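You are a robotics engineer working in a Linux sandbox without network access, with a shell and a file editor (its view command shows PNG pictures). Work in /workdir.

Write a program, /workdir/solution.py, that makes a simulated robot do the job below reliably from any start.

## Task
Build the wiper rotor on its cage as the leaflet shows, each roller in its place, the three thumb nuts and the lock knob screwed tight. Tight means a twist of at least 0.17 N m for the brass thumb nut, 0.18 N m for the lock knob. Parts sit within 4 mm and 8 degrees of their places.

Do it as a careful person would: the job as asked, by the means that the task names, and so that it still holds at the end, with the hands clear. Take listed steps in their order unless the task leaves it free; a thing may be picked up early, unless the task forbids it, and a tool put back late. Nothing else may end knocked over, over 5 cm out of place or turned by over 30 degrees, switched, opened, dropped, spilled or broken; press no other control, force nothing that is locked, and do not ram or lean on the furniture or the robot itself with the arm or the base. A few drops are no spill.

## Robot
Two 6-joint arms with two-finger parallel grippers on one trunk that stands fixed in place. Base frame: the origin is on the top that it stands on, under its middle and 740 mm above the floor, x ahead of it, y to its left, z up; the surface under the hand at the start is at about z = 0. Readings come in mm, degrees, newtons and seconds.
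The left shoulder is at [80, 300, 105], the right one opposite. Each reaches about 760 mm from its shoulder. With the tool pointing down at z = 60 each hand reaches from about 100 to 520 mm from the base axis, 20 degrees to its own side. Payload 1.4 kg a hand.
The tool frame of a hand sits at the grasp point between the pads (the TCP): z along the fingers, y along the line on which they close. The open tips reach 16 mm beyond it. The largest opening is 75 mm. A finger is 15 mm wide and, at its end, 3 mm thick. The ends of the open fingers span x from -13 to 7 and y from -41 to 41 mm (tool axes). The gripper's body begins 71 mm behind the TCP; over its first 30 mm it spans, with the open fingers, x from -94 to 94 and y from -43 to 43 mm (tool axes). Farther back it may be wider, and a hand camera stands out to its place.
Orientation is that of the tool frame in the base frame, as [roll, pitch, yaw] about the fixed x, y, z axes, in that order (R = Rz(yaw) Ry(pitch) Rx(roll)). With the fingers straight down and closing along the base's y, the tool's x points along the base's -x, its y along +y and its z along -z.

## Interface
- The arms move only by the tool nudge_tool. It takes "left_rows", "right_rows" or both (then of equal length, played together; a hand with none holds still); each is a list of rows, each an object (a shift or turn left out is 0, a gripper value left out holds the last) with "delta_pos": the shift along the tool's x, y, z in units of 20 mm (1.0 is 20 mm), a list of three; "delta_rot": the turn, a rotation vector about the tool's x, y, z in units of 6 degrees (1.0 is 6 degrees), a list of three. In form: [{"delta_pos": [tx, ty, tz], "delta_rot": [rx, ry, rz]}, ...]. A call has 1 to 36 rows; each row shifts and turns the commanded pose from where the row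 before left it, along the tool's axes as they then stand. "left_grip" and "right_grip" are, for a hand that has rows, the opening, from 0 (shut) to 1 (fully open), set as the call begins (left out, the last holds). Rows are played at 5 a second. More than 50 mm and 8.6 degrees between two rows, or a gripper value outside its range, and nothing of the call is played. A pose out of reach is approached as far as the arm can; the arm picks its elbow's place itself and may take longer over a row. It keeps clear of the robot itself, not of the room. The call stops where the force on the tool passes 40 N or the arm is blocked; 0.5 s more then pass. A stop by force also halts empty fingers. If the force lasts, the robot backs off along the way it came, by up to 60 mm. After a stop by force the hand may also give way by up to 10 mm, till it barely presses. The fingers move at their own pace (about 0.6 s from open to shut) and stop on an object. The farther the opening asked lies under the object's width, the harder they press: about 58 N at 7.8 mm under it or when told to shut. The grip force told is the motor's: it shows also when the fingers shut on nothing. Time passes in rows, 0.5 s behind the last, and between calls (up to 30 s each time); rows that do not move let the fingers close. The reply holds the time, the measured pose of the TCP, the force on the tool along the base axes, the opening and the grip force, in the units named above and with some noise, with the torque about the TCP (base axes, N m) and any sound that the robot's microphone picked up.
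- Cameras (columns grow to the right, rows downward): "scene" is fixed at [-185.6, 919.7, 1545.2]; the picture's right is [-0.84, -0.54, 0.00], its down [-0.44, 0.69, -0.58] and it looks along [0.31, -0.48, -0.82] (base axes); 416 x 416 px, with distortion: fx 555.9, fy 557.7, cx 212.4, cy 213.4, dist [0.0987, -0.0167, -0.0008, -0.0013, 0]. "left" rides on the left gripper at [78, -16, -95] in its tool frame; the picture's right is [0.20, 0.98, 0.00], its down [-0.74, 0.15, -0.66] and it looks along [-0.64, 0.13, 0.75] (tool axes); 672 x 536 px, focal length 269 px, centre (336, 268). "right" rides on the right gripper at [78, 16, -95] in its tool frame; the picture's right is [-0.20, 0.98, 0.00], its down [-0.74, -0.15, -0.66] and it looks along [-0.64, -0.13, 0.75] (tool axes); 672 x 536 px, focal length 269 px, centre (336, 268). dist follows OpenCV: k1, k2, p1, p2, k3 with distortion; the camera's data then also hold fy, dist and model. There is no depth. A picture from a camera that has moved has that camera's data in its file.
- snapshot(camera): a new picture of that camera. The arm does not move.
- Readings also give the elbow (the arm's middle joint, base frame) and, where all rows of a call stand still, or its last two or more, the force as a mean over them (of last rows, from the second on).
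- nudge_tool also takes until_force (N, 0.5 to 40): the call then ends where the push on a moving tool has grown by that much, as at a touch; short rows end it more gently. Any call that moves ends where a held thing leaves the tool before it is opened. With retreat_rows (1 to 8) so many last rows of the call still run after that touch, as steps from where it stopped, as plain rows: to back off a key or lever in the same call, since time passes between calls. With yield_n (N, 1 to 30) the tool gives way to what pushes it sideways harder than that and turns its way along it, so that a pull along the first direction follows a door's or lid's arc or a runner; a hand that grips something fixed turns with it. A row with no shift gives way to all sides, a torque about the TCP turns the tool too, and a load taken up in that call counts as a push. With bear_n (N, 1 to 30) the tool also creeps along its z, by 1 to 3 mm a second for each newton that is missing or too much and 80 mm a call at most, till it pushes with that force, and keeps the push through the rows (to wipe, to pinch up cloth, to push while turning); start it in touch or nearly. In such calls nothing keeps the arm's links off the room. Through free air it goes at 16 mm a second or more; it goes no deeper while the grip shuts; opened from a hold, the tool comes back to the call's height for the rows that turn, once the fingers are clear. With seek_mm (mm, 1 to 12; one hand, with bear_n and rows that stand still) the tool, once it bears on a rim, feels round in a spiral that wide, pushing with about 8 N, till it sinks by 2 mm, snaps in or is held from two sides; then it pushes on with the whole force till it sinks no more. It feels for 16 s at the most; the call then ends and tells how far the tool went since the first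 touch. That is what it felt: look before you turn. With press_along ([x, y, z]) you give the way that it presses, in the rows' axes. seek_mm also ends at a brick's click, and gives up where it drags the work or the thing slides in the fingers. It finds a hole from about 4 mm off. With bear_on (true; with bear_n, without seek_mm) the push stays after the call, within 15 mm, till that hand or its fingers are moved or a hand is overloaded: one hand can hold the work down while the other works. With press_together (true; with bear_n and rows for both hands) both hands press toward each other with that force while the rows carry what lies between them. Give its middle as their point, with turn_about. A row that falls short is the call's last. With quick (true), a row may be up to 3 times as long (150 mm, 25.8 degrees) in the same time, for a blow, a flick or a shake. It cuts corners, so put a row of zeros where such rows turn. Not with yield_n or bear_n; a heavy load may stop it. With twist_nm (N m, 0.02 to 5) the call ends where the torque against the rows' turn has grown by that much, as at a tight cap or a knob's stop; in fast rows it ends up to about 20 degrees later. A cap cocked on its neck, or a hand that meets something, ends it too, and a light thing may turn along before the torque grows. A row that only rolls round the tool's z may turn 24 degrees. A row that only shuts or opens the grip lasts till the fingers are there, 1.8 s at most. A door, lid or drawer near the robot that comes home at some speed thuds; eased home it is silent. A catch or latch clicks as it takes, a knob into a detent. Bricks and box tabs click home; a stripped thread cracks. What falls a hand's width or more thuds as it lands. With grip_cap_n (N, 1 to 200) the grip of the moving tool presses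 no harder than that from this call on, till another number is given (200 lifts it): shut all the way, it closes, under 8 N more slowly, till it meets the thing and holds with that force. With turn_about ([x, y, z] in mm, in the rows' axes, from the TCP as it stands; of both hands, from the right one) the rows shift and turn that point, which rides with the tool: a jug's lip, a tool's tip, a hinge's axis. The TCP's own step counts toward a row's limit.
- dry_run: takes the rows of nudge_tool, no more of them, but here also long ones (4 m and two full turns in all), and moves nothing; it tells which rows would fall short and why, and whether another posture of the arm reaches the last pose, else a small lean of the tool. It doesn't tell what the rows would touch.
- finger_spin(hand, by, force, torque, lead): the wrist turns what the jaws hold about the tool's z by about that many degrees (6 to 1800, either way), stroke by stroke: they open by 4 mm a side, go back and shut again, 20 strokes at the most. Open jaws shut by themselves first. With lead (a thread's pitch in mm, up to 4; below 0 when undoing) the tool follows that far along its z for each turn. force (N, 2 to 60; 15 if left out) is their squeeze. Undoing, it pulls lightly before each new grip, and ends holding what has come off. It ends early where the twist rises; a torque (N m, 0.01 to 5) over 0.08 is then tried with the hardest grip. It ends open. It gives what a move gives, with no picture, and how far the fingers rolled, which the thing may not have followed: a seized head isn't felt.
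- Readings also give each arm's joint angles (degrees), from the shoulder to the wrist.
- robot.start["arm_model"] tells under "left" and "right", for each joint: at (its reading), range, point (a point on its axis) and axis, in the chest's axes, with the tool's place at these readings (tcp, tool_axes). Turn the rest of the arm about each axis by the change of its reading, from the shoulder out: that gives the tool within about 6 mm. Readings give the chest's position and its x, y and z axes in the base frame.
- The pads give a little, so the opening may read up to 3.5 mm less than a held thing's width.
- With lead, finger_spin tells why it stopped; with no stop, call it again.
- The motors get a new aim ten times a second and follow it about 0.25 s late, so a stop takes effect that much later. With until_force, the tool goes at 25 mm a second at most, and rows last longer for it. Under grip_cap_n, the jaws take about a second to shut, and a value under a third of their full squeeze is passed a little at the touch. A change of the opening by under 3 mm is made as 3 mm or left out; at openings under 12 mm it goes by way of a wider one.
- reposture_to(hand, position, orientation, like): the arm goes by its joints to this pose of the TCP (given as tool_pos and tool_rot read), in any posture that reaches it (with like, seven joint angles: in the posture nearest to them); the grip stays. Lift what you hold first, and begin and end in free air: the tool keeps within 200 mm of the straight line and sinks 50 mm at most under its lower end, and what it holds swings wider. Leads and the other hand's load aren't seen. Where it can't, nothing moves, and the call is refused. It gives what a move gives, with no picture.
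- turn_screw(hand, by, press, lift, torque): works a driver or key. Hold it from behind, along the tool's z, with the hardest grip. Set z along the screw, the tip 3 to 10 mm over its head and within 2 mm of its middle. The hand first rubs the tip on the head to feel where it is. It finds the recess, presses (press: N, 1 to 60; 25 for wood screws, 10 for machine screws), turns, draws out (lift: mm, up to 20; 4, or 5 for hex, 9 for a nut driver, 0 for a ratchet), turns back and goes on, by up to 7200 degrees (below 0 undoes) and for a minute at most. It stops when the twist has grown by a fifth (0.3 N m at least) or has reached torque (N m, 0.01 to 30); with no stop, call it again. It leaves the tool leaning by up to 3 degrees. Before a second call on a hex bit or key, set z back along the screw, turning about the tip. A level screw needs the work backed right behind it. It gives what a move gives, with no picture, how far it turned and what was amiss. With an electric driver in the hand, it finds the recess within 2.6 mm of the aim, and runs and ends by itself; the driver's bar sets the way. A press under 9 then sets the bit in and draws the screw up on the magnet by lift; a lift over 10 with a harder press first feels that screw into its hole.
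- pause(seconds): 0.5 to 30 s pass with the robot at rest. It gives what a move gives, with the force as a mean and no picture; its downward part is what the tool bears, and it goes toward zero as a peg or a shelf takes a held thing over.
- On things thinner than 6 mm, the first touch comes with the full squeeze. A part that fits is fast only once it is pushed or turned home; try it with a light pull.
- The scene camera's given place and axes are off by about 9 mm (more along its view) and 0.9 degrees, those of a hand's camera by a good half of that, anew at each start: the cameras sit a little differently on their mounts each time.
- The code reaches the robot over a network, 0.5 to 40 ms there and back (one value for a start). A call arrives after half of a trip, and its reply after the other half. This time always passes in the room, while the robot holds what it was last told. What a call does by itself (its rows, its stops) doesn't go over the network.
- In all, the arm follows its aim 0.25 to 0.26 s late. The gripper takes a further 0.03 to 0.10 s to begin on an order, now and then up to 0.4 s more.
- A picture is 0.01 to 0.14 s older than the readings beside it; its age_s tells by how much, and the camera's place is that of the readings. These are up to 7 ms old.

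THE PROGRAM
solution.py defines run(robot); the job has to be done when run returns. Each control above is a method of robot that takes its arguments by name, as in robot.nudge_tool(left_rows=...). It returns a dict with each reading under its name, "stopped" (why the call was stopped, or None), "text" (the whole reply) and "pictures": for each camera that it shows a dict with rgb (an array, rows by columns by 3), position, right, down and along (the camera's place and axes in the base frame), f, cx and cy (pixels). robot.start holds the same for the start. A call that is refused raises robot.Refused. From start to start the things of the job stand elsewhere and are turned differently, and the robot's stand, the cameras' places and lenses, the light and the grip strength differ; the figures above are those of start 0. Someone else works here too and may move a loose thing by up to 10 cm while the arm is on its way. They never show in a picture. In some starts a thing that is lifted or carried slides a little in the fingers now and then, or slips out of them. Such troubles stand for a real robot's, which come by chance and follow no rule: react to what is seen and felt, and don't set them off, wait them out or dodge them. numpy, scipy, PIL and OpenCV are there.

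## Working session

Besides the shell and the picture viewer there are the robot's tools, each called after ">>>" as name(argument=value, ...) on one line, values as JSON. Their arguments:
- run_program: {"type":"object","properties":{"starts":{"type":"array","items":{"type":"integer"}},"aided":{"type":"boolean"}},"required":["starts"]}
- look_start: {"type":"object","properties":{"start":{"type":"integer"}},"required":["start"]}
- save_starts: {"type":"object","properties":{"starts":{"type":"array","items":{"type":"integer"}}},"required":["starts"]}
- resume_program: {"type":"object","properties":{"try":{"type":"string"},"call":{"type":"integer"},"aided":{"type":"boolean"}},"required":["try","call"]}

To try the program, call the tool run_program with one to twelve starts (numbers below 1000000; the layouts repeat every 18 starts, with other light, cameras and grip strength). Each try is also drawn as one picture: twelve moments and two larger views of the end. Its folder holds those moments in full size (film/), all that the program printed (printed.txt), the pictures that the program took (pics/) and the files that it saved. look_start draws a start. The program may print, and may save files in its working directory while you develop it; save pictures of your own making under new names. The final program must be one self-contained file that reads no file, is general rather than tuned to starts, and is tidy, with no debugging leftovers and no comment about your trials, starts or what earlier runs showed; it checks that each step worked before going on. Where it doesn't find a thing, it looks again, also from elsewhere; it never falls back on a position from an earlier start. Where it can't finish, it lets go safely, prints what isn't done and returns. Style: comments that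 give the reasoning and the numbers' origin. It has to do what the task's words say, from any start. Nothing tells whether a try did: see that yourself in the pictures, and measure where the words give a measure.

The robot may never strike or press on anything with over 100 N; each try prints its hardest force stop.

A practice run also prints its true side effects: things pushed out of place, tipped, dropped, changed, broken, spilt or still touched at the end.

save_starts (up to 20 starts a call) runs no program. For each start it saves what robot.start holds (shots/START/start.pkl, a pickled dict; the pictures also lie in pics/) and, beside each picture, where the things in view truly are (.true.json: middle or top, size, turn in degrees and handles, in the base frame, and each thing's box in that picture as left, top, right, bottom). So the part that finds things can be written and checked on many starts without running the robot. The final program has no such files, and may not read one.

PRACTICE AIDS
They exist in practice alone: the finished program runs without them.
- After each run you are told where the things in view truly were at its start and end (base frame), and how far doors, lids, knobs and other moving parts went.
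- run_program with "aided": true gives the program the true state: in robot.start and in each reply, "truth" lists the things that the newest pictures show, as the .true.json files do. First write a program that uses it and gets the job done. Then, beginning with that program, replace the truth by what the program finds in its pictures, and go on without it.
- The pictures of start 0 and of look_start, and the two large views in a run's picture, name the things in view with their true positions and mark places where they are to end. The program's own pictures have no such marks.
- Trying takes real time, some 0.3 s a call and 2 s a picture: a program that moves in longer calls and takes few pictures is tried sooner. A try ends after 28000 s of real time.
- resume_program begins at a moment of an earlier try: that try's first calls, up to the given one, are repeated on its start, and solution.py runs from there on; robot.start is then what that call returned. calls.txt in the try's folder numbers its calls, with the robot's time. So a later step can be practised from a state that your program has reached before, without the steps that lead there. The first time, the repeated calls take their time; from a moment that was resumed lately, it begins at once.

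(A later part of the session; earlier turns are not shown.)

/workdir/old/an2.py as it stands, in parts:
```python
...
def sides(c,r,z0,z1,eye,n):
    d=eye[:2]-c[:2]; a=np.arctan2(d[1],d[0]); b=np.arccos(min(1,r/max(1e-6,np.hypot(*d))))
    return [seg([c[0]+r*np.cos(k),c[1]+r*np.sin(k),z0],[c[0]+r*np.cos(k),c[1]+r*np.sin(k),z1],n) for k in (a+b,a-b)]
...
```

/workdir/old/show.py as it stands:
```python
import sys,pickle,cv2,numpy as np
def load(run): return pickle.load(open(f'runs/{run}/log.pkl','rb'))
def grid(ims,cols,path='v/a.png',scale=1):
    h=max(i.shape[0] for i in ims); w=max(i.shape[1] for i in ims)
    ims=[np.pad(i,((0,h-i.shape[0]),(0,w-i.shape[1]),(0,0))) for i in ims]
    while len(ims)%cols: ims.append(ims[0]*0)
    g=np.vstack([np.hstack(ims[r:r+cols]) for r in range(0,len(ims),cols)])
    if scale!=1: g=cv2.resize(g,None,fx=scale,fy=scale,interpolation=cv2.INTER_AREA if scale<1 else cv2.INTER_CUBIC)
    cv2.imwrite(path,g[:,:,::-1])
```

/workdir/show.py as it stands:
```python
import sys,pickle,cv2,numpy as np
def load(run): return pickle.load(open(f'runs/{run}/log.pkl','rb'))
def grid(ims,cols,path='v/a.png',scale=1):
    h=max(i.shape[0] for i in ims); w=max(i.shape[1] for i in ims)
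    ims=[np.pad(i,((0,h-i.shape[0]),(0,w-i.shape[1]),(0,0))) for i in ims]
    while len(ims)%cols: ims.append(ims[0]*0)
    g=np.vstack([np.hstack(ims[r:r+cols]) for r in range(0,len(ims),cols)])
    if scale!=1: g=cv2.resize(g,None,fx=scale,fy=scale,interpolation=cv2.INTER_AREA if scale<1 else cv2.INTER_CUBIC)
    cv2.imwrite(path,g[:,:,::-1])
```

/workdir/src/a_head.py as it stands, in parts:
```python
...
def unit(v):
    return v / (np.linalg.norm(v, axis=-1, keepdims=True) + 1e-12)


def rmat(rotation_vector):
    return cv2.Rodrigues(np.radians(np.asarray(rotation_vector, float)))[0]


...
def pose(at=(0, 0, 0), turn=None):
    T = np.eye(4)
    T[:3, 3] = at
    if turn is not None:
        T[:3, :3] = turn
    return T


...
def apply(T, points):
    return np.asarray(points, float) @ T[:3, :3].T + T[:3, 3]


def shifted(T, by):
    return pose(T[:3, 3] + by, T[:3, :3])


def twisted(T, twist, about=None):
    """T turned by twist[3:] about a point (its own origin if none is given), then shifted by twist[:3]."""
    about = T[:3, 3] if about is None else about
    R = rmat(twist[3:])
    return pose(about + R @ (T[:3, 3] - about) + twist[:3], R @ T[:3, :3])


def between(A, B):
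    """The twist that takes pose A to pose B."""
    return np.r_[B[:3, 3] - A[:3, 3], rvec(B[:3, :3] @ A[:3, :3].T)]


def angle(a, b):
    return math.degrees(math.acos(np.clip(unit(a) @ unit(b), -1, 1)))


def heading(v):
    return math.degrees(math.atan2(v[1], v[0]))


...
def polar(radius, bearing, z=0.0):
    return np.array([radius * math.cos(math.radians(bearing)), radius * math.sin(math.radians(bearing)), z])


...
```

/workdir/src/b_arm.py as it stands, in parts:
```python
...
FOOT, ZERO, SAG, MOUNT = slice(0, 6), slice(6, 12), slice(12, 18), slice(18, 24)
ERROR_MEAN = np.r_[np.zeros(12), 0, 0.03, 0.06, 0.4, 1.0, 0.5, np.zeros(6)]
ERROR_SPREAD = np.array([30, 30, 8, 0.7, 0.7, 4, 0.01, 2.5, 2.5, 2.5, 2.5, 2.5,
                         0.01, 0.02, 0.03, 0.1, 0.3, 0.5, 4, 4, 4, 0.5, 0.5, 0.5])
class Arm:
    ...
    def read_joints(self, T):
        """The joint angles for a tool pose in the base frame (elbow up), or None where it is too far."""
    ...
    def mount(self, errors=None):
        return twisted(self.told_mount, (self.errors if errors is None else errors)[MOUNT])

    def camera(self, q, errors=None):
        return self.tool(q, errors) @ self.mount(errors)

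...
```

```bash
cd /workdir; export OMP_NUM_THREADS=1
cat > src/c_see.py <<'EOF'
# ---------------------------------------------------------------- shapes and their edges in pictures


def circle(radius, z, at=(0, 0), count=None):
    """Points on a level circle, each with its tangent (rows of six numbers)."""
    count = count or int(np.clip(radius * 2, 8, 48))
    a = (np.arange(count) + 0.5) * 2 * np.pi / count
    return np.c_[at[0] + radius * np.cos(a), at[1] + radius * np.sin(a), np.full(count, z), -np.sin(a), np.cos(a), 0 * a]


def segment(a, b, count):
    a, b = np.asarray(a, float), np.asarray(b, float)
    t = (np.arange(count)[:, None] + 1) / (count + 1)
    return np.c_[a + t * (b - a), np.tile(unit(b - a), (count, 1))]


def polygon(corners, z, spacing):
    corners = np.c_[corners, np.full(len(corners), z)]
    return np.vstack([segment(a, b, max(2, int(np.linalg.norm(b - a) / spacing)))
                      for a, b in zip(corners, np.roll(corners, -1, axis=0))])


def drum(radius, bottom, top, bore=0.0, at=(0, 0)):
    return [at[0], at[1], radius, bottom, top, bore]


class Shape:
    """A body made of upright cylinders ("drums"), with further edges and cylinders that only hide things."""

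    def __init__(self, drums=(), edges=(), fillers=()):
        self.drums = np.reshape(drums, (-1, 6)).astype(float)
        self.solids = np.reshape(list(drums) + list(fillers), (-1, 6)).astype(float)
        edges = list(edges)
        for x, y, radius, bottom, top, bore in self.drums:
            edges += [circle(r, z, (x, y)) for r in (radius, bore) if r for z in (bottom, top)]
        self.edges = np.vstack(edges)

    def outline(self, eye):
        """The fixed edges and the two flanks of each drum as seen from the eye (own frame)."""
        rows = [self.edges]
        for x, y, radius, bottom, top, _ in self.drums:
            away = math.hypot(eye[0] - x, eye[1] - y)
            if away > radius and top - bottom > 5:
                facing, half = heading(eye - [x, y, 0]), math.degrees(math.acos(radius / away))
                for bearing in (facing - half, facing + half):
                    foot = polar(radius, bearing) + [x, y, 0]
                    rows.append(segment(foot + Z * bottom, foot + Z * top, int(np.clip((top - bottom) / 3, 3, 16))))
        return np.vstack(rows)

    def hides(self, points, eye):
        """Whether the body lies between each point and the eye.  It is shrunk a little, to spare its own edges."""
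        x, y, radius, bottom, top, bore = self.solids.T
        ray = (eye - points)[:, :, None] + 1e-9
        ox, oy = points[:, 0:1] - x, points[:, 1:2] - y
        a = ray[:, 0] ** 2 + ray[:, 1] ** 2
        b = ox * ray[:, 0] + oy * ray[:, 1]
        c = ox ** 2 + oy ** 2
        root = np.sqrt(np.maximum(b * b - a * (c - (radius - 0.3) ** 2), 0))
        low, high = (bottom + 0.3 - points[:, 2:3]) / ray[:, 2], (top - 0.3 - points[:, 2:3]) / ray[:, 2]
        enter = np.maximum(np.maximum((-b - root) / a, np.minimum(low, high)), 0)
        leave = np.minimum(np.minimum((-b + root) / a, np.maximum(low, high)), 1)
        through_bore = np.maximum((a * enter + 2 * b) * enter, (a * leave + 2 * b) * leave) + c < (bore + 0.3) ** 2
        return ((leave > enter) & ~(through_bore & (bore > 0))).any(axis=1)


class Thing:
    def __init__(self, kind, shape, T):
        self.kind, self.shape, self.T = kind, shape, T

    @property
    def at(self):
        return self.T[:3, 3]

    def hides(self, points, eye):
        back = inv(self.T)
        return self.shape.hides(apply(back, points), apply(back, eye))


# The mat covers most of each picture.  Each picture is scaled so that the mat takes this colour, which
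# takes out the camera's gain and colour cast.
MAT_COLOUR = np.array([72, 118, 92], np.float32)


class View:
    """One picture of a hand's camera, with the readings at which it was taken."""

    def __init__(self, arm, q, gap, picture):
        self.arm, self.q, self.gap = arm, q, gap
        self.rgb = np.asarray(picture["rgb"], np.float32)
        self.size = np.array(self.rgb.shape[1::-1])
        self.f = picture["f"]
        self.centre = np.array([picture["cx"], picture["cy"]]) - 0.5
        smooth = cv2.GaussianBlur(self.rgb, (0, 0), 0.7) + 4
        few = smooth[::3, ::3].reshape(-1, 3)
        green = few[(few[:, 1] > 1.2 * few[:, 0]) & (few[:, 1] > 1.03 * few[:, 2]) & (few[:, 1] > 40)]
        self.mat = np.median(green, axis=0) if len(green) > 300 else MAT_COLOUR
        logs = np.log(smooth * (MAT_COLOUR / self.mat))
        # Redness and blueness are log ratios to green and so do not change in a shadow; lightness is 0 for the mat.
        self.red, self.blue = logs[..., 0] - logs[..., 1], logs[..., 2] - logs[..., 1]
        self.light = logs[..., 1] - math.log(MAT_COLOUR[1])
        self.update()

    def update(self, slack=np.zeros(6)):
        """Takes the camera's pose from the arm's present calibration; slack is what this one picture adds."""
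        self.slack = slack
        self.T = twisted(self.arm.camera(self.q), slack)
        self.open = np.ones(self.rgb.shape[:2], np.uint8)
        for corners in gripper_outline(self.gap):
            pixels, _ = self.project(apply(self.tool, corners))
            cv2.fillConvexPoly(self.open, cv2.convexHull(np.round(pixels).astype(np.int32)), 0)
        self.open = cv2.erode(self.open, np.ones((5, 5), np.uint8), borderValue=0)

    @property
    def eye(self):
        return self.T[:3, 3]

    @property
    def tool(self):
        return self.T @ inv(self.arm.mount())

    def project(self, points):
        local = (points - self.eye) @ self.T[:3, :3]
        return local[..., :2] / np.maximum(local[..., 2:], 5) * self.f + self.centre, local[..., 2]

    def rays(self, pixels):
        flat = (np.asarray(pixels, float) - self.centre) / self.f
        return np.concatenate([flat, np.ones(flat.shape[:-1] + (1,))], axis=-1) @ self.T[:3, :3].T

    def on_level(self, pixels, z):
        """Where the pixels' rays meet the height z; rays that do not go down end far away."""
        rays = self.rays(pixels)
        return self.eye + rays * (z - self.eye[2]) / np.minimum(rays[..., 2:], -1e-3)

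    def locate(self, points):
        """The pixel (row, column) of each point, and whether it is in the picture and clear of the gripper."""
        pixels, depth = self.project(points)
        column, row = np.moveaxis(np.clip(np.round(pixels), 0, self.size - 1).astype(int), -1, 0)
        return (row, column), (self.open[row, column] > 0) & (depth > 20)


class Match:
    """The edges of a thing, each paired with the nearest strong edge of a picture within reach (pixels)."""

    def __init__(self, view, thing, reach, others=(), masked=True):
        rows = thing.shape.outline(apply(inv(thing.T), view.eye))
        points, tangents = apply(thing.T, rows[:, :3]), rows[:, 3:] @ thing.T[:3, :3].T
        keep = np.flatnonzero(view.locate(points)[1]) if masked else np.arange(len(points))
        for other in [thing] + [o for o in others if o is not thing and in_the_way(o, thing, view.eye)]:
            keep = keep[~other.hides(points[keep], view.eye)]
        points, tangents = points[keep], tangents[keep]
        pixels, depth = view.project(points)
        along = unit(view.project(points + 0.1 * tangents)[0] - pixels)
        across = along[:, ::-1] * [1, -1]
        self.points, self.pixels, self.reach = points, pixels, reach
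        self.offset, self.strength = self.search(view, pixels, along, across, reach)
        # How the edge moves across itself in the picture when its point moves in the world.
        flat = (pixels - view.centre) / view.f
        local = np.c_[across, -(across * flat).sum(axis=1)] * (view.f / depth)[:, None]
        self.gradient = local @ view.T[:3, :3].T

    @staticmethod
    def search(view, pixels, along, across, reach):
        if not len(pixels):
            return np.zeros(0), np.zeros(0)
        steps = np.arange(-reach - 1, reach + 1.01, 0.5)
        profile = 0
        for aside in (-0.7, 0, 0.7):
            grid = ((pixels + aside * along)[:, None] + steps[:, None] * across[:, None]).astype(np.float32)
            profile = profile + cv2.remap(view.rgb, grid[..., 0], grid[..., 1], cv2.INTER_CUBIC,
                                          borderMode=cv2.BORDER_REPLICATE) / 3
        slope = np.linalg.norm(profile[:, 2:] - profile[:, :-2], axis=2) * (MAT_COLOUR[1] / view.mat[1])
        before, here, after, steps = slope[:, :-2], slope[:, 1:-1], slope[:, 2:], steps[2:-2]
        # A slope of 40 grey levels a pixel is a plain edge; a stronger one farther off is no better.
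        score = (here >= before) * (here >= after) * np.minimum(here, 40) * np.exp(-0.5 * (steps / (0.6 * reach)) ** 2)
        best = np.arange(len(pixels)), score.argmax(axis=1)
        a, b, c = before[best], here[best], after[best]
        offset = steps[best[1]] + np.clip(0.25 * (a - c) / np.minimum(a - 2 * b + c, -1e-6), -0.5, 0.5)
        return offset, np.where((score[best] > 0) & (b > 7), np.minimum(b / 30, 1), 0)

    def weights(self):
        """Far pairs count less (Cauchy).  Neighbouring pairs share their errors, so all count as 25 at most."""
        noise = max(0.4, self.reach / 5)
        w = self.strength / (1 + (self.offset / (1.2 * noise)) ** 2)
        return w * min(1, 25 / (w.sum() + 1e-9)) / noise ** 2

    def rows(self, about):
        """The change of each edge's place for a twist of the thing about a point."""
        return np.c_[self.gradient, np.radians(np.cross(self.points - about, self.gradient))]

    def agreement(self, within=1.0):
        """How many of the edges that should show do show where they should (weak ones count less)."""
        return float((np.minimum(2 * self.strength, 1) * (abs(self.offset) < within)).sum())


def in_the_way(other, thing, eye):
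    """A quick test, by bounding spheres, whether the other thing could hide some of this one."""
    def sphere(t):
        solids = t.shape.solids
        middle = (solids[:, 3].min() + solids[:, 4].max()) / 2
        size = math.hypot((np.hypot(solids[:, 0], solids[:, 1]) + solids[:, 2]).max(), solids[:, 4].max() - middle)
        line = apply(t.T, Z * middle) - eye
        return line, math.degrees(math.asin(min(1, size / np.linalg.norm(line))))
    (a, wide_a), (b, wide_b) = sphere(other), sphere(thing)
    return angle(a, b) < wide_a + wide_b


class Equations:
    """Weighted least squares, gathered term by term."""

    def __init__(self, count):
        self.H, self.g = np.zeros((count, count)), np.zeros(count)

    def add(self, index, rows, wanted, weights):
        weighted = rows.T * weights
        self.H[np.ix_(index, index)] += weighted @ rows
        self.g[index] += weighted @ wanted

    def expect(self, index, wanted, spread):
        self.add(index, np.eye(len(index)), wanted, 1 / np.asarray(spread, float) ** 2)

    def solve(self):
        return np.linalg.solve(self.H, self.g)


EOF
cat > src/d_models.py <<'EOF'
# ---------------------------------------------------------------- what the gripper, the jig and the parts look like

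# One finger in the tool frame, with y counted outward from its pad; measured in the hand cameras' pictures.
FINGER = dict(tip_in=(8.5, 0, 14), tip_out=(8.5, 1.5, 14), knee=(8.5, 6, -17), heel=(8.5, 25, -58),
              back_tip=(1, 0, 10), back_heel=(-52, 2, -43))


def finger_shape(sign):
    v = {name: np.multiply(corner, [1, sign, 1]) for name, corner in FINGER.items()}
    return Shape(edges=[segment(v["tip_out"], v["knee"], 10), segment(v["knee"], v["heel"], 16),
                        segment(v["back_tip"], v["back_heel"], 16)], fillers=[drum(1, -500, -499)])


def box(x, y, z):
    return np.array([[a, b, c] for a in x for b in y for c in z], float)


def gripper_outline(gap):
    tip = np.array([[9, 0, 15], [9, 2, 15], [1, 0, 11], [1, 2, 11], [9, 0, -17], [9, 6.5, -17], [-27, 0, -17], [-27, 6.5, -17]])
    root = np.vstack([tip[4:], box((9, -66), (2, 26), (-57, -71))])
    pieces = [(piece + Y * gap / 2) * [1, sign, 1] for piece in (tip, root) for sign in (1, -1)]
    return pieces + [box((14, -94), (-62, 62), (-70, -125))]


# The jig, measured in pictures from many sides.  Its rods are named by the dots at their feet.
RODS = {"green": polar(40, 0), "red": polar(40, 120), "yellow": polar(40, -120)}
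DOTS = {"green": np.array([62.8, 0.8, 10]), "red": np.array([-30.75, 55, 10]), "yellow": np.array([-30.8, -53.2, 10])}
CAGE_TOP, ROD_SHOULDER, ROD_TOP = 18.0, 157.5, 175.0
ROD_DRUMS = [d for at in RODS.values() for d in (drum(4, CAGE_TOP, ROD_SHOULDER, at=at), drum(3, ROD_SHOULDER, ROD_TOP, at=at))]
PLATE_EDGES = [polygon([(-79.8, -84.9), (74.4, -84.9), (74.4, 84.9), (-79.8, 84.9)], 10, 7),
               polygon([(-77.4, -42.8), (-66.1, -42.8), (-66.1, 42.8), (-77.4, 42.8)], 10, 5),
               circle(49.9, CAGE_TOP), circle(28.9, CAGE_TOP)] + [circle(9, 10, at) for at in DOTS.values()]
PLATE_FILLERS = [drum(49.9, 10, CAGE_TOP, 28.9)] + [drum(9, 10, 19, at=polar(52, b)) for b in (60, 180, 300)]
PLATE = Thing("jig", Shape(edges=PLATE_EDGES, fillers=PLATE_FILLERS + ROD_DRUMS), np.eye(4))
JIG = Thing("jig", Shape(ROD_DRUMS, PLATE_EDGES, PLATE_FILLERS), np.eye(4))


EOF
cat > src/f_calib.py <<'EOF'
# ---------------------------------------------------------------- calibration

# What a calibrated arm still misses in a single picture (mm and degrees).
SLACK = np.array([0.4, 0.4, 0.4, 0.08, 0.08, 0.08])


def blobs(mask, least):
    count, _, stats, middles = cv2.connectedComponentsWithStats(mask.astype(np.uint8))
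    return [middles[i] for i in range(1, count) if stats[i, cv2.CC_STAT_AREA] >= least]


def find_dots(view):
    """The pixels of the red and the yellow dot and the jig's pose that they give, or None.

    Brown rollers, brass nuts and the leaflet's drawings have like colours, so a pair counts only at about
    the right distance and with the grey plate round both dots.
    """
    reds = blobs((view.red > 0.75) & (abs(view.blue) < 0.4), 12)
    yellows = blobs((view.blue < -0.7) & (view.red > 0) & (view.red < 0.5) & (view.light > 0.1), 12)
    grey = (abs(view.red) < 0.22) & (abs(view.blue) < 0.25)
    span = DOTS["red"] - DOTS["yellow"]
    around = np.vstack([circle(14, 10, DOTS[name])[:, :3] for name in ("red", "yellow")]
                       + [polygon([(0, -72), (55, -72), (55, 72), (0, 72)], 10, 10)[:, :3]])
    best, found = 0.7, None
    for pair in ([red, yellow] for red in reds for yellow in yellows):
        a, b = view.on_level(pair, 10)
        scale = np.linalg.norm(a - b) / np.linalg.norm(span)
        if not 0.8 < scale < 1.25:
            continue
        turn = rmat(Z * (heading(a - b) - heading(span)))
        T = pose((a + b) / 2 - turn @ (DOTS["red"] + DOTS["yellow"]) / 2 * [scale, scale, 1], turn)
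        pixel, _ = view.locate(apply(T, around * [scale, scale, 1]))
        score = grey[pixel].mean()
        if score > best:
            best, found = score, (np.array(pair), T)
    return found


def error_rows(function, errors):
    """The twist of a pose for a unit change of each of the arm's errors."""
    here = function(errors)
    return np.array([between(here, function(errors + step)) for step in 0.01 * np.eye(len(errors))]).T / 0.01


def calibrate_on_dots(arm, sightings):
    """The first, rough fit of the arm's errors: to the middles of two dots in each picture."""
    dots = np.array([DOTS["red"], DOTS["yellow"]])
    index = np.arange(len(arm.errors))
    for noise in (20, 10, 5, 3, 2, 1.5, 1.5):
        equations = Equations(len(index))
        equations.expect(index, ERROR_MEAN - arm.errors, ERROR_SPREAD)
        for view, pixels in sightings:
            def seen(errors):
                view.T = arm.camera(view.q, errors)
                return view.project(dots)[0].ravel()
            rows = np.array([seen(arm.errors + step) - seen(arm.errors) for step in 0.01 * np.eye(len(index))]).T / 0.01
            missed = pixels.ravel() - seen(arm.errors)
            equations.add(index, rows, missed, 1 / (noise ** 2 + missed ** 2))
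        arm.errors = arm.errors + equations.solve()


def fingers_in(view):
    """The two fingers as things, where the calibration puts them."""
    return [Thing("finger", finger_shape(sign), view.tool @ pose(Y * sign * view.gap / 2)) for sign in (1, -1)]


def calibrate_on_edges(arm, views, finger_views, jig, parts, reaches):
    """Fits the arm's errors to the edges of the jig, of the fingers and of parts that stand on the table.

    Each picture's slack and each part's place on the table are fitted along with them.
    """
    own = np.arange(len(arm.errors))
    slack_index = len(own) + np.arange(6 * len(views)).reshape(-1, 6)
    part_index = len(own) + slack_index.size + np.arange(2 * len(parts)).reshape(-1, 2)
    chains = [error_rows(lambda e: arm.camera(view.q, e), arm.errors) for view in views]
    for reach in reaches:
        equations = Equations(len(own) + slack_index.size + part_index.size)
        equations.expect(own, ERROR_MEAN - arm.errors, ERROR_SPREAD)
        for index in part_index:
            equations.expect(index, np.zeros(2), [3, 3])
        for view, chain, index in zip(views, chains, slack_index):
            view.update(view.slack)
            equations.expect(index, -view.slack, SLACK)
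            for thing, place in [(jig, [])] + list(zip(parts, part_index)):
                match = Match(view, thing, reach, [jig] + parts)
                rows = match.rows(view.eye)
                equations.add(np.r_[own, index, place].astype(int), np.c_[-rows @ chain, -rows, rows[:, :len(place)]],
                              match.offset, match.weights())
        for view in finger_views:
            view.update(view.slack)
            to_world = np.kron(np.eye(2), view.tool[:3, :3])
            for finger in fingers_in(view):
                match = Match(view, finger, 2 * reach, masked=False)
                equations.add(own[MOUNT], -match.rows(view.eye) @ to_world, match.offset, match.weights())
        step = equations.solve()
        arm.errors = arm.errors + step[own]
        for view, index in zip(views, slack_index):
            view.slack = view.slack + step[index]
        for part, index in zip(parts, part_index):
            part.T = shifted(part.T, np.r_[step[index], 0])
    for view in views:
        view.update(view.slack)


EOF
cat > dev.py <<'EOF'
# loads the program's sources into the caller's namespace, with helpers for offline work
import glob,pickle,sys,os,time
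for _f in sorted(glob.glob('/workdir/src/*.py')): exec(compile(open(_f).read(),_f,'exec'))
from show import load,grid
from scipy.spatial.transform import Rotation as Rot
np.set_printoptions(precision=2,suppress=True,linewidth=220)
def read_T(r,h): return pose(r[h+'_tool_pos'],Rot.from_euler('xyz',r[h+'_tool_rot'],degrees=True).as_matrix())
def cam_T(pic): return pose(pic['position'],np.array([pic['right'],pic['down'],pic['along']]).T)
def old_views(run,h,tags):
    L=[l for l in load(run) if l['cam']==h]
    A=Arm(1 if h=='left' else -1,inv(read_T(L[0]['r'],h))@cam_T(L[0]['pic']))
    return A,{t:[View(A,A.read_joints(read_T(l['r'],h)),l['r'][h+'_finger_gap'],l['pic']) for l in L if l['tag']==t] for t in tags}
def paint(view,things,k=2,masked=True,gamma=.8,mask=False):
    im=cv2.resize((255*(view.rgb/255)**gamma).astype(np.uint8),None,fx=k,fy=k,interpolation=cv2.INTER_CUBIC)
    if mask:
        cs=cv2.findContours(cv2.resize(view.open,None,fx=k,fy=k),cv2.RETR_LIST,cv2.CHAIN_APPROX_NONE)[0]; cv2.drawContours(im,cs,-1,(0,255,255),1)
    for t in things:
        for p in Match(view,t,2,things,masked).pixels: cv2.circle(im,tuple(np.round((p+.5)*k-.5).astype(int).tolist()),1,(255,0,255),-1)
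    return im
EOF
cat > t1.py <<'EOF'
exec(open('dev.py').read())
for s in range(3):
  for h in ('right','left'):
    t0=time.time()
    A,V=old_views(f'005_start{s}',h,('cal','finger')); C=[v for i,v in enumerate(V['cal']) if i%8<6]
    D=[(v,find_dots(v)) for v in C]; n=len(D); D=[(v,d) for v,d in D if d]
    P=np.array([np.r_[d[1][:2,3],heading(d[1][:,0])] for v,d in D]); m=np.median(P,0)
    A.placement=inv(pose([m[0],m[1],0],rmat(Z*m[2])))
    calibrate_on_dots(A,[(v,d[0]) for v,d in D]); e0=A.errors.copy()
    calibrate_on_edges(A,C,[],PLATE,[],(6,5,4,3)); calibrate_on_edges(A,C,[],JIG,[],(4,3,3,2,2,2))
    ag=[(lambda m:m.agreement()/max(1,len(m.offset)))(Match(v,JIG,2)) for v in C]
    print(s,h,len(D),n,m,P.std(0),'%.0fs'%(time.time()-t0)); print('  ',e0);print('  ',A.errors); print('   slack',np.std([v.slack for v in C],0),'agree',np.percentile(ag,[0,25,50]))
    pickle.dump((A.errors,A.placement),open(f'v/c{s}{h}.pkl','wb'))
EOF
python3 t1.py
```

```text
0 right 26 36 [381.24 -80.24   4.1 ] [ 9.59 14.38  1.17] 5s
   [ 32.74 -32.6   -2.2   -0.38   0.06   2.4    0.    -0.05  -0.64   3.9   -1.96   2.32   0.     0.03   0.06   0.37   0.97   0.51  -4.13  -0.9    8.65  -0.15  -0.12   0.1 ]
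   [ 36.18 -37.23  -1.3   -0.46  -0.39   3.53   0.     0.04  -0.12   3.58  -1.79   2.52   0.     0.03   0.05   0.27   0.61   0.49  -3.13  -0.47   9.69  -0.2   -0.42   0.1 ]
   slack [0.2  0.27 0.11 0.04 0.03 0.06] agree [0.81 0.88 0.9 ]
0 left 7 16 [362.55 -76.69  -1.84] [5.35 5.54 0.24] 2s
   [ 2.87 -0.22  0.81 -0.18 -0.04 -2.15  0.    0.29 -0.73  0.72  1.82  1.29  0.    0.03  0.06  0.4   0.99  0.5  -3.39  3.65  2.03  0.1  -0.45 -0.16]
   [-0.03  2.31  1.86 -0.11 -0.69 -2.1   0.    0.04  0.29 -0.3   1.53  1.24  0.    0.04  0.05  0.35  0.93  0.48 -2.64  5.72  4.49  0.32 -0.53 -0.23]
   slack [0.31 0.24 0.09 0.04 0.03 0.07] agree [0.89 0.92 0.92]
1 right 26 36 [368.47  32.51   1.21] [6.   8.78 1.06] 5s
   [ 4.72  0.55 -0.97  0.17  0.03  1.18  0.   -0.23 -0.48  1.67  1.79  0.85  0.    0.03  0.06  0.37  0.98  0.52 -6.77 -0.24  4.01 -0.34 -0.85  0.01]
   [ 6.44 -3.7  -0.42  0.01 -0.17  1.74  0.   -0.57 -0.13  1.42  1.72  0.98  0.    0.03  0.05  0.35  0.78  0.48 -5.12 -0.    4.85 -0.32 -1.1   0.02]
   slack [0.24 0.22 0.1  0.04 0.04 0.06] agree [0.9  0.93 0.95]
1 left 12 16 [373.35  22.    -0.57] [7.83 5.12 0.59] 2s
   [ 4.21 -2.78  2.12 -0.06 -0.08 -0.7   0.   -0.32 -0.32  0.93  0.21  0.68  0.    0.03  0.06  0.41  1.04  0.51  0.13  4.82 -4.88 -0.68 -0.03 -0.19]
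   [ 3.86 -3.82  0.34  0.15 -0.42 -0.64  0.   -0.25 -0.26  0.74 -0.01  0.46  0.    0.05  0.06  0.39  0.71  0.48  2.67  5.08 -7.47 -0.73 -0.36 -0.2 ]
   slack [0.24 0.21 0.06 0.04 0.04 0.05] agree [0.88 0.89 0.9 ]
2 right 35 36 [ 363.54 -184.09    1.43] [ 7.03 10.39  0.66] 5s
   [-12.96 -19.88   5.28  -0.01  -0.19   1.5    0.     0.12   0.03  -1.61   0.74   1.02   0.     0.03   0.06   0.36   1.12   0.5   -4.11  -0.33  -3.64  -0.24  -0.59   0.03]
   [-14.13 -20.94   1.53   0.02  -0.69   1.61   0.    -0.02  -0.2   -1.39   0.78   1.02   0.     0.03   0.06   0.28   0.89   0.52  -3.31  -0.3   -4.15  -0.25  -0.72   0.04]
   slack [0.15 0.24 0.08 0.04 0.02 0.04] agree [0.88 0.91 0.92]
2 left 10 16 [ 378.37 -174.21   -1.82] [3.21 3.11 0.43] 2s
   [17.32  7.8   1.3  -0.08 -0.07 -1.41  0.    0.52 -0.63  0.74 -0.33  1.96  0.    0.03  0.06  0.4   0.96  0.5  -1.28  2.79  2.75 -0.05 -0.11 -0.17]
   [20.37  9.13  1.37  0.15 -0.2  -1.87  0.   -0.15 -0.22  0.68 -0.2   2.16  0.    0.04  0.05  0.39  0.97  0.55 -2.49  4.1   2.47  0.21  0.11 -0.21]
   slack [0.34 0.23 0.08 0.05 0.05 0.07] agree [0.9  0.91 0.92]
```

```bash
cd /workdir; export OMP_NUM_THREADS=1
sed -i 's/ERROR_SPREAD = np.array(\[30, 30, 8,/ERROR_SPREAD = np.array([60, 60, 8,/' src/b_arm.py
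cat > t1.py <<'EOF'
exec(open('dev.py').read())
from scipy.optimize import least_squares
keep={}
_solve=Equations.solve
def solve(self): keep['H']=self.H; return _solve(self)
Equations.solve=solve
H=[]
for s in range(3):
  for h in ('right','left'):
    A,V=old_views(f'005_start{s}',h,('cal','finger')); C=[v for i,v in enumerate(V['cal']) if i%8<6]
    A.errors,A.placement=pickle.load(open(f'v/c{s}{h}.pkl','rb'))
    calibrate_on_edges(A,C,[],JIG,[],(2,2,2,2))
    cov=np.linalg.inv(keep['H'])[MOUNT,MOUNT]
    H.append((A,V['finger'][:5],A.errors[MOUNT].copy(),np.linalg.cholesky(np.linalg.inv(cov)).T)); print(np.sqrt(np.diag(cov)))
names=list(FINGER); f0=np.array([FINGER[n] for n in names],float).ravel(); f=f0.copy()
for reach in (16,14,12,10,8,6,5,4,3,2,2,2):
    obs=[]
    for k,(A,Vs,m0,W) in enumerate(H):
        for v in Vs:
            v.update()
            for sign,t in zip((1,-1),fingers_in(v)):
                m=Match(v,t,reach,masked=False)
                if len(m.offset)!=42: # back edge partly hidden never happens: no solids
                    print('?',len(m.offset))
                P=m.points; px=m.pixels; rows=t.shape.edges; al=unit(v.project(P+.1*rows[:,3:]@t.T[:3,:3].T)[0]-px); ac=al[:,::-1]*[1,-1]
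                w=m.strength.copy()
                # the back edge shows only where the inner face is turned to the camera
                if sign*A.side<0 and v.gap<37 or v.gap<10: w[26:]=0
                obs.append((k,sign,v,px+ac*m.offset[:,None],ac,w))
    def res(x,raw=False):
        for n,c in zip(names,x[:18].reshape(-1,3)): FINGER[n]=c
        S={sg:finger_shape(sg).edges[:,:3] for sg in (1,-1)}; out=[]
        Ms=[inv(twisted(H[k][0].told_mount,x[18+6*k:24+6*k])) for k in range(6)]
        for k,sign,v,e,ac,w in obs:
            L=apply(Ms[k],S[sign]+Y*sign*v.gap/2); out.append(w*((L[:,:2]/L[:,2:]*v.f+v.centre-e)*ac).sum(1))
        if raw: return np.array(out)
        return np.r_[np.concatenate(out),(x[:18]-f0)/5,np.concatenate([H[k][3]@(x[18+6*k:24+6*k]-H[k][2]) for k in range(6)])]
    x=least_squares(res,np.r_[f,np.concatenate([h[0].errors[MOUNT] for h in H])],loss='soft_l1',f_scale=max(.3,reach/6),max_nfev=10).x
    r=res(x,True); f=x[:18]
    for k in range(6): H[k][0].errors[MOUNT]=x[18+6*k:24+6*k]
print(np.median(abs(r[r!=0])),f.reshape(-1,3)); print(np.median(abs(r),0))
for k in range(6): print(H[k][0].errors[MOUNT],H[k][0].errors[MOUNT]-H[k][2])
ims=[]
for v in (H[2][1][0],H[2][1][4],H[1][1][0],H[1][1][2]):
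    v.update(); ims.append(paint(v,fingers_in(v),masked=False,gamma=.6,mask=True)[380:900,200:1100])
grid(ims,2,scale=.85)
EOF
python3 t1.py
```

```text
[0.2  1.   0.58 0.03 0.03 0.47]
[0.27 1.03 0.91 0.05 0.05 0.47]
[0.21 0.98 0.47 0.03 0.03 0.48]
[0.27 1.05 0.63 0.04 0.04 0.47]
[0.2  1.   0.57 0.02 0.03 0.47]
[0.35 1.03 1.04 0.05 0.05 0.47]
0.2661582377982277 [[  8.5    0.    14.  ]
 [  6.79   2.43  14.22]
 [  6.52   7.26 -11.99]
 [  7.98  25.13 -58.91]
 [  0.09  -0.88  19.61]
 [-52.67   2.21 -37.8 ]]
[0.2  0.27 0.26 0.24 0.22 0.22 0.19 0.22 0.23 0.21 0.15 0.15 0.19 0.15 0.3  0.32 0.33 0.39 0.32 0.36 0.46 0.39 0.4  0.37 0.4  0.18 0.77 0.42 0.11 0.07 0.27 0.24 0.15 0.18 0.08 0.05 0.09 0.07 0.08 0.08 0.12 0.09]
[-3.04 -0.6  10.01 -0.3  -0.42  0.19] [ 0.06 -0.12  0.27 -0.11 -0.    0.09]
[-3.28  6.79  4.64  0.36 -0.5  -0.08] [-0.73  1.17  0.07  0.05  0.04  0.14]
[-5.16 -0.47  4.45 -0.36 -1.09 -0.04] [-0.02 -0.4  -0.64 -0.03 -0.   -0.06]
[ 2.66  5.44 -6.69 -0.71 -0.39 -0.12] [-0.2   0.28  0.66  0.01  0.01  0.08]
[-3.02 -0.49 -4.44 -0.34 -0.72  0.08] [ 0.28 -0.13 -0.11 -0.08 -0.    0.04]
[-2.95  5.3   2.89  0.32  0.18  0.08] [-0.55  1.18  0.37  0.11  0.06  0.3 ]
```

View /workdir/v/a.png

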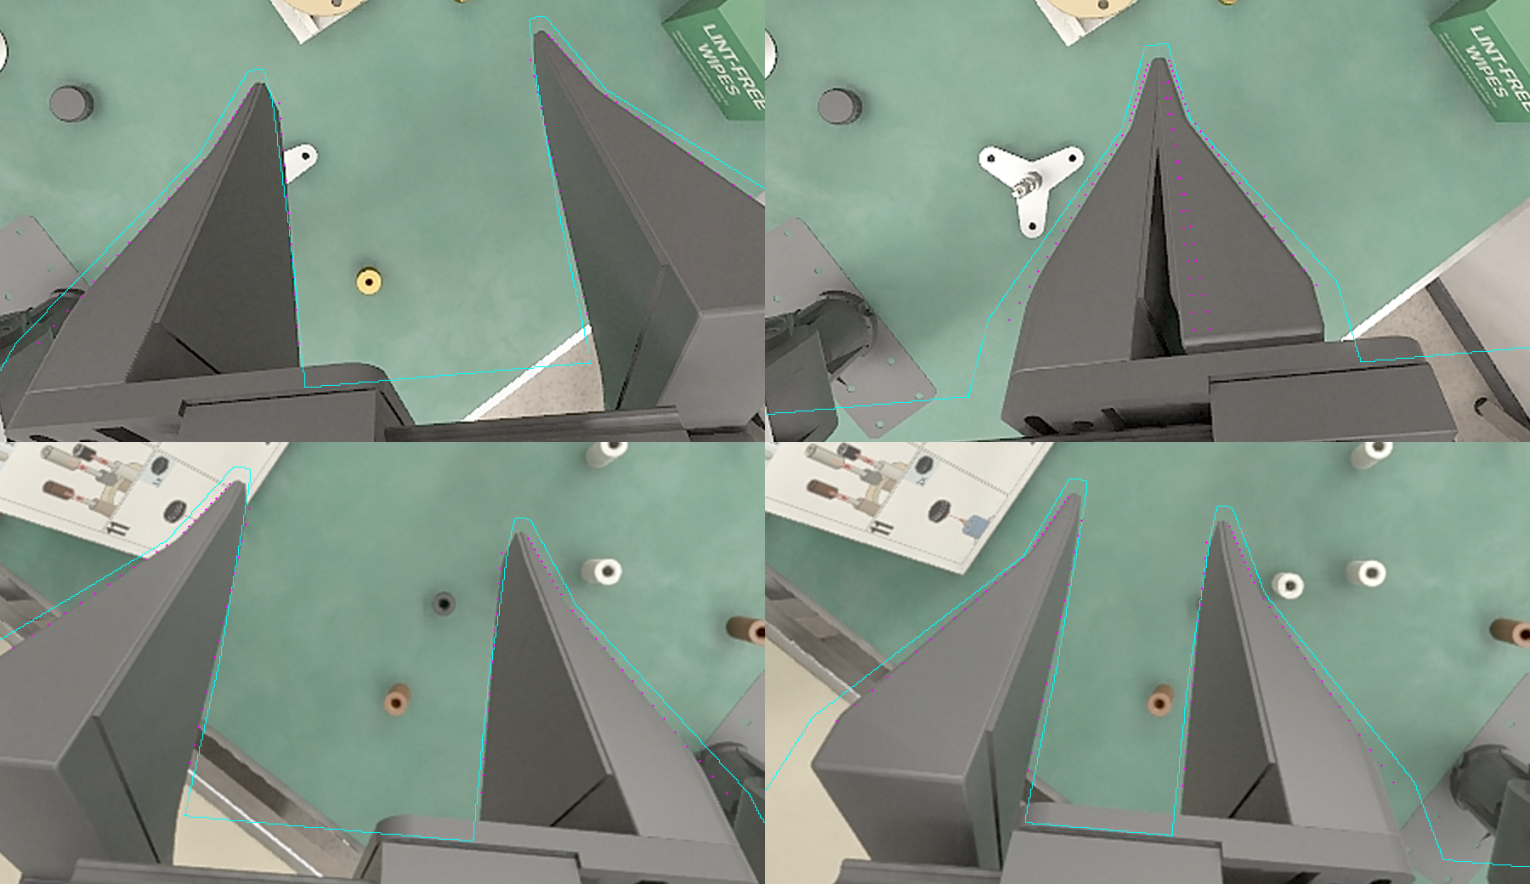

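```bash
cd /workdir; export OMP_NUM_THREADS=1
cat > t1.py <<'EOF'
exec(open('dev.py').read())
s=1
L=[l for l in load(f'005_start{s}') if l['tag']=='mutual']
AR={}
for h in ('right','left'):
    A,V=old_views(f'005_start{s}',h,()); A.errors,A.placement=pickle.load(open(f'v/c{s}{h}.pkl','rb')); AR[h]=A
ims=[]
for l in L:
    h=l['cam']; o='left' if h=='right' else 'right'
    v=View(AR[h],AR[h].read_joints(read_T(l['r'],h)),l['r'][h+'_finger_gap'],l['pic'])
    qo=AR[o].read_joints(read_T(l['r'],o)); T=AR[o].tool(qo); print(h,apply(inv(T),v.eye),qo,l['r'][o+'_finger_gap'])
    im=paint(v,[],gamma=.55)
    for P in gripper_outline(l['r'][o+'_finger_gap'])[:4]:
        px=v.project(apply(T,P))[0]; cv2.polylines(im,[cv2.convexHull(np.round(px*2+.5).astype(np.int32))],True,(255,255,0),1)
    c=v.project(apply(T,[[0,0,-90]]))[0][0]*2; x0=int(np.clip(c[0]-300,0,1344-600)); y0=int(np.clip(c[1]-260,0,1072-500))
    ims.append(im[y0:y0+500,x0:x0+600][::-1,::-1])
grid(ims,3,scale=.85)
EOF
python3 t1.py
```

```text
Traceback (most recent call last):
  File "/workdir/t1.py", line 17, in <module>
    grid(ims,3,scale=.85)
    ~~~~^^^^^^^^^^^^^^^^^
  File "/workdir/show.py", line 4, in grid
    h=max(i.shape[0] for i in ims); w=max(i.shape[1] for i in ims)
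ValueError: max() iterable argument is empty
```

View /workdir/v/a.png

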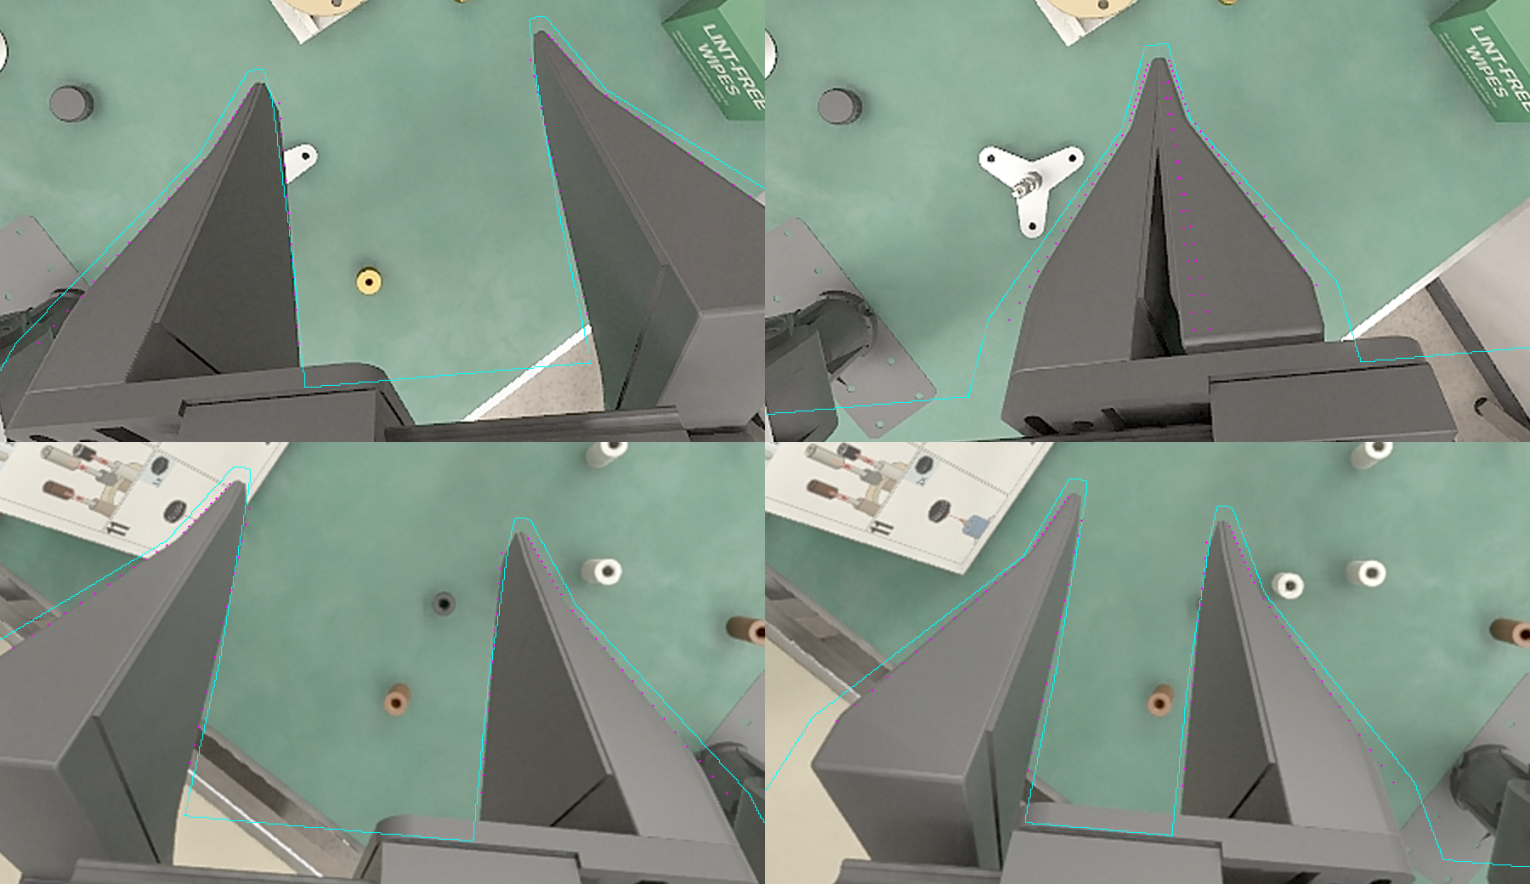

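```bash
cd /workdir; export OMP_NUM_THREADS=1
python3 -c "
from show import *
from collections import Counter
for s in range(3): print(Counter((l['cam'],l['tag']) for l in load('005_start%d'%s)))"; grep -n -i -B3 -A12 mutual runs/005_start0/solution.py | head -50
```

```text
Counter({('right', 'cal'): 48, ('left', 'cal'): 20, ('left', 'finger'): 6, ('right', 'finger'): 6, ('left', 'mutual'): 6, ('right', 'mutual'): 3})
Counter({('right', 'cal'): 48, ('left', 'cal'): 20, ('left', 'finger'): 6, ('right', 'finger'): 6})
Counter({('right', 'cal'): 48, ('left', 'cal'): 20, ('left', 'finger'): 6, ('right', 'finger'): 6})
109-    if x0==256:
110-        d.goj('right',[350,-120,300],down(20,35))
111-        for p,R in (([350,100,330],down(-80,50)),([300,60,300],down(-60,55)),([230,0,300],down(-45,55))):
112:            d.goj('left',p,R); d.snap('left','mutual')
113-        d.goj('left',[330,100,330],down(-70,50))
114-        for roll in (-80,0,80):
115:            d.goj('right',[350,-120,300],down(20,35,roll)); d.snap('left','mutual'); d.snap('right','mutual')
116-        d.goq('left',[-60,-5,80,85,90,0],quiet=True)
117-    rng=np.random.default_rng(int(x0))
118-    for h,N in (('right',36),('left',16)):
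119-        n=0
120-        while n<N:
121-            q=rng.uniform([-20,-30,30,20,40,-110],[70,45,130,86,140,110])
122-            if not safe(h,q,jig): continue
123-            p,R=fk(h,q); c=p+R@CAM[h][0]; v=CAM[h][1]@R.T@(np.r_[jig,10]-c)
124-            if v[2]<150 or np.linalg.norm(v)>420 or abs(v[0]/v[2])>.7 or not -.65<v[1]/v[2]<-.2: continue
125-            q0=ik(h,*d.cmd[h])[0]
126-            if n and not all(safe(h,q0+(q-q0)*t,jig) for t in np.linspace(0,1,15)): continue
127-            if not n: d.goq(h,[0,-5,80,85,90,0],quiet=True)
```

```bash
cd /workdir; export OMP_NUM_THREADS=1
sed -i 's/^s=1/s=0/' t1.py; python3 t1.py
```

```text
left [-83.35 337.97  10.1 ] [33.96  4.68 61.26 80.01 97.66 11.45] 74.7
left [ 23.34 307.34  -5.9 ] [33.96  4.68 61.26 80.01 97.66 11.45] 74.7
left [121.94 261.06 -61.72] [33.96  4.7  61.21 80.04 97.66 11.45] 74.7
left [326.   103.76 -10.69] [26.44 -6.33 78.3  73.46 93.56 84.94] 74.7
right [-121.03  -99.71   81.1 ] [ 24.57  -1.25  66.34  74.93  57.21 -33.02] 75.1
left [-45.47 342.9  -10.4 ] [33.83  4.65 61.43 79.7  97.8  11.56] 74.7
right [-128.92 -172.98  150.86] [ 24.54  -1.22  66.27  74.98  57.19 -33.05] 75.1
left [-347.14   12.73  -19.01] [ 44.62  -0.44  72.25  76.01 103.59 -59.1 ] 74.7
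right [-202.71 -137.58  207.32] [ 24.59  -1.23  66.29  74.95  57.22 -33.  ] 75.1
```

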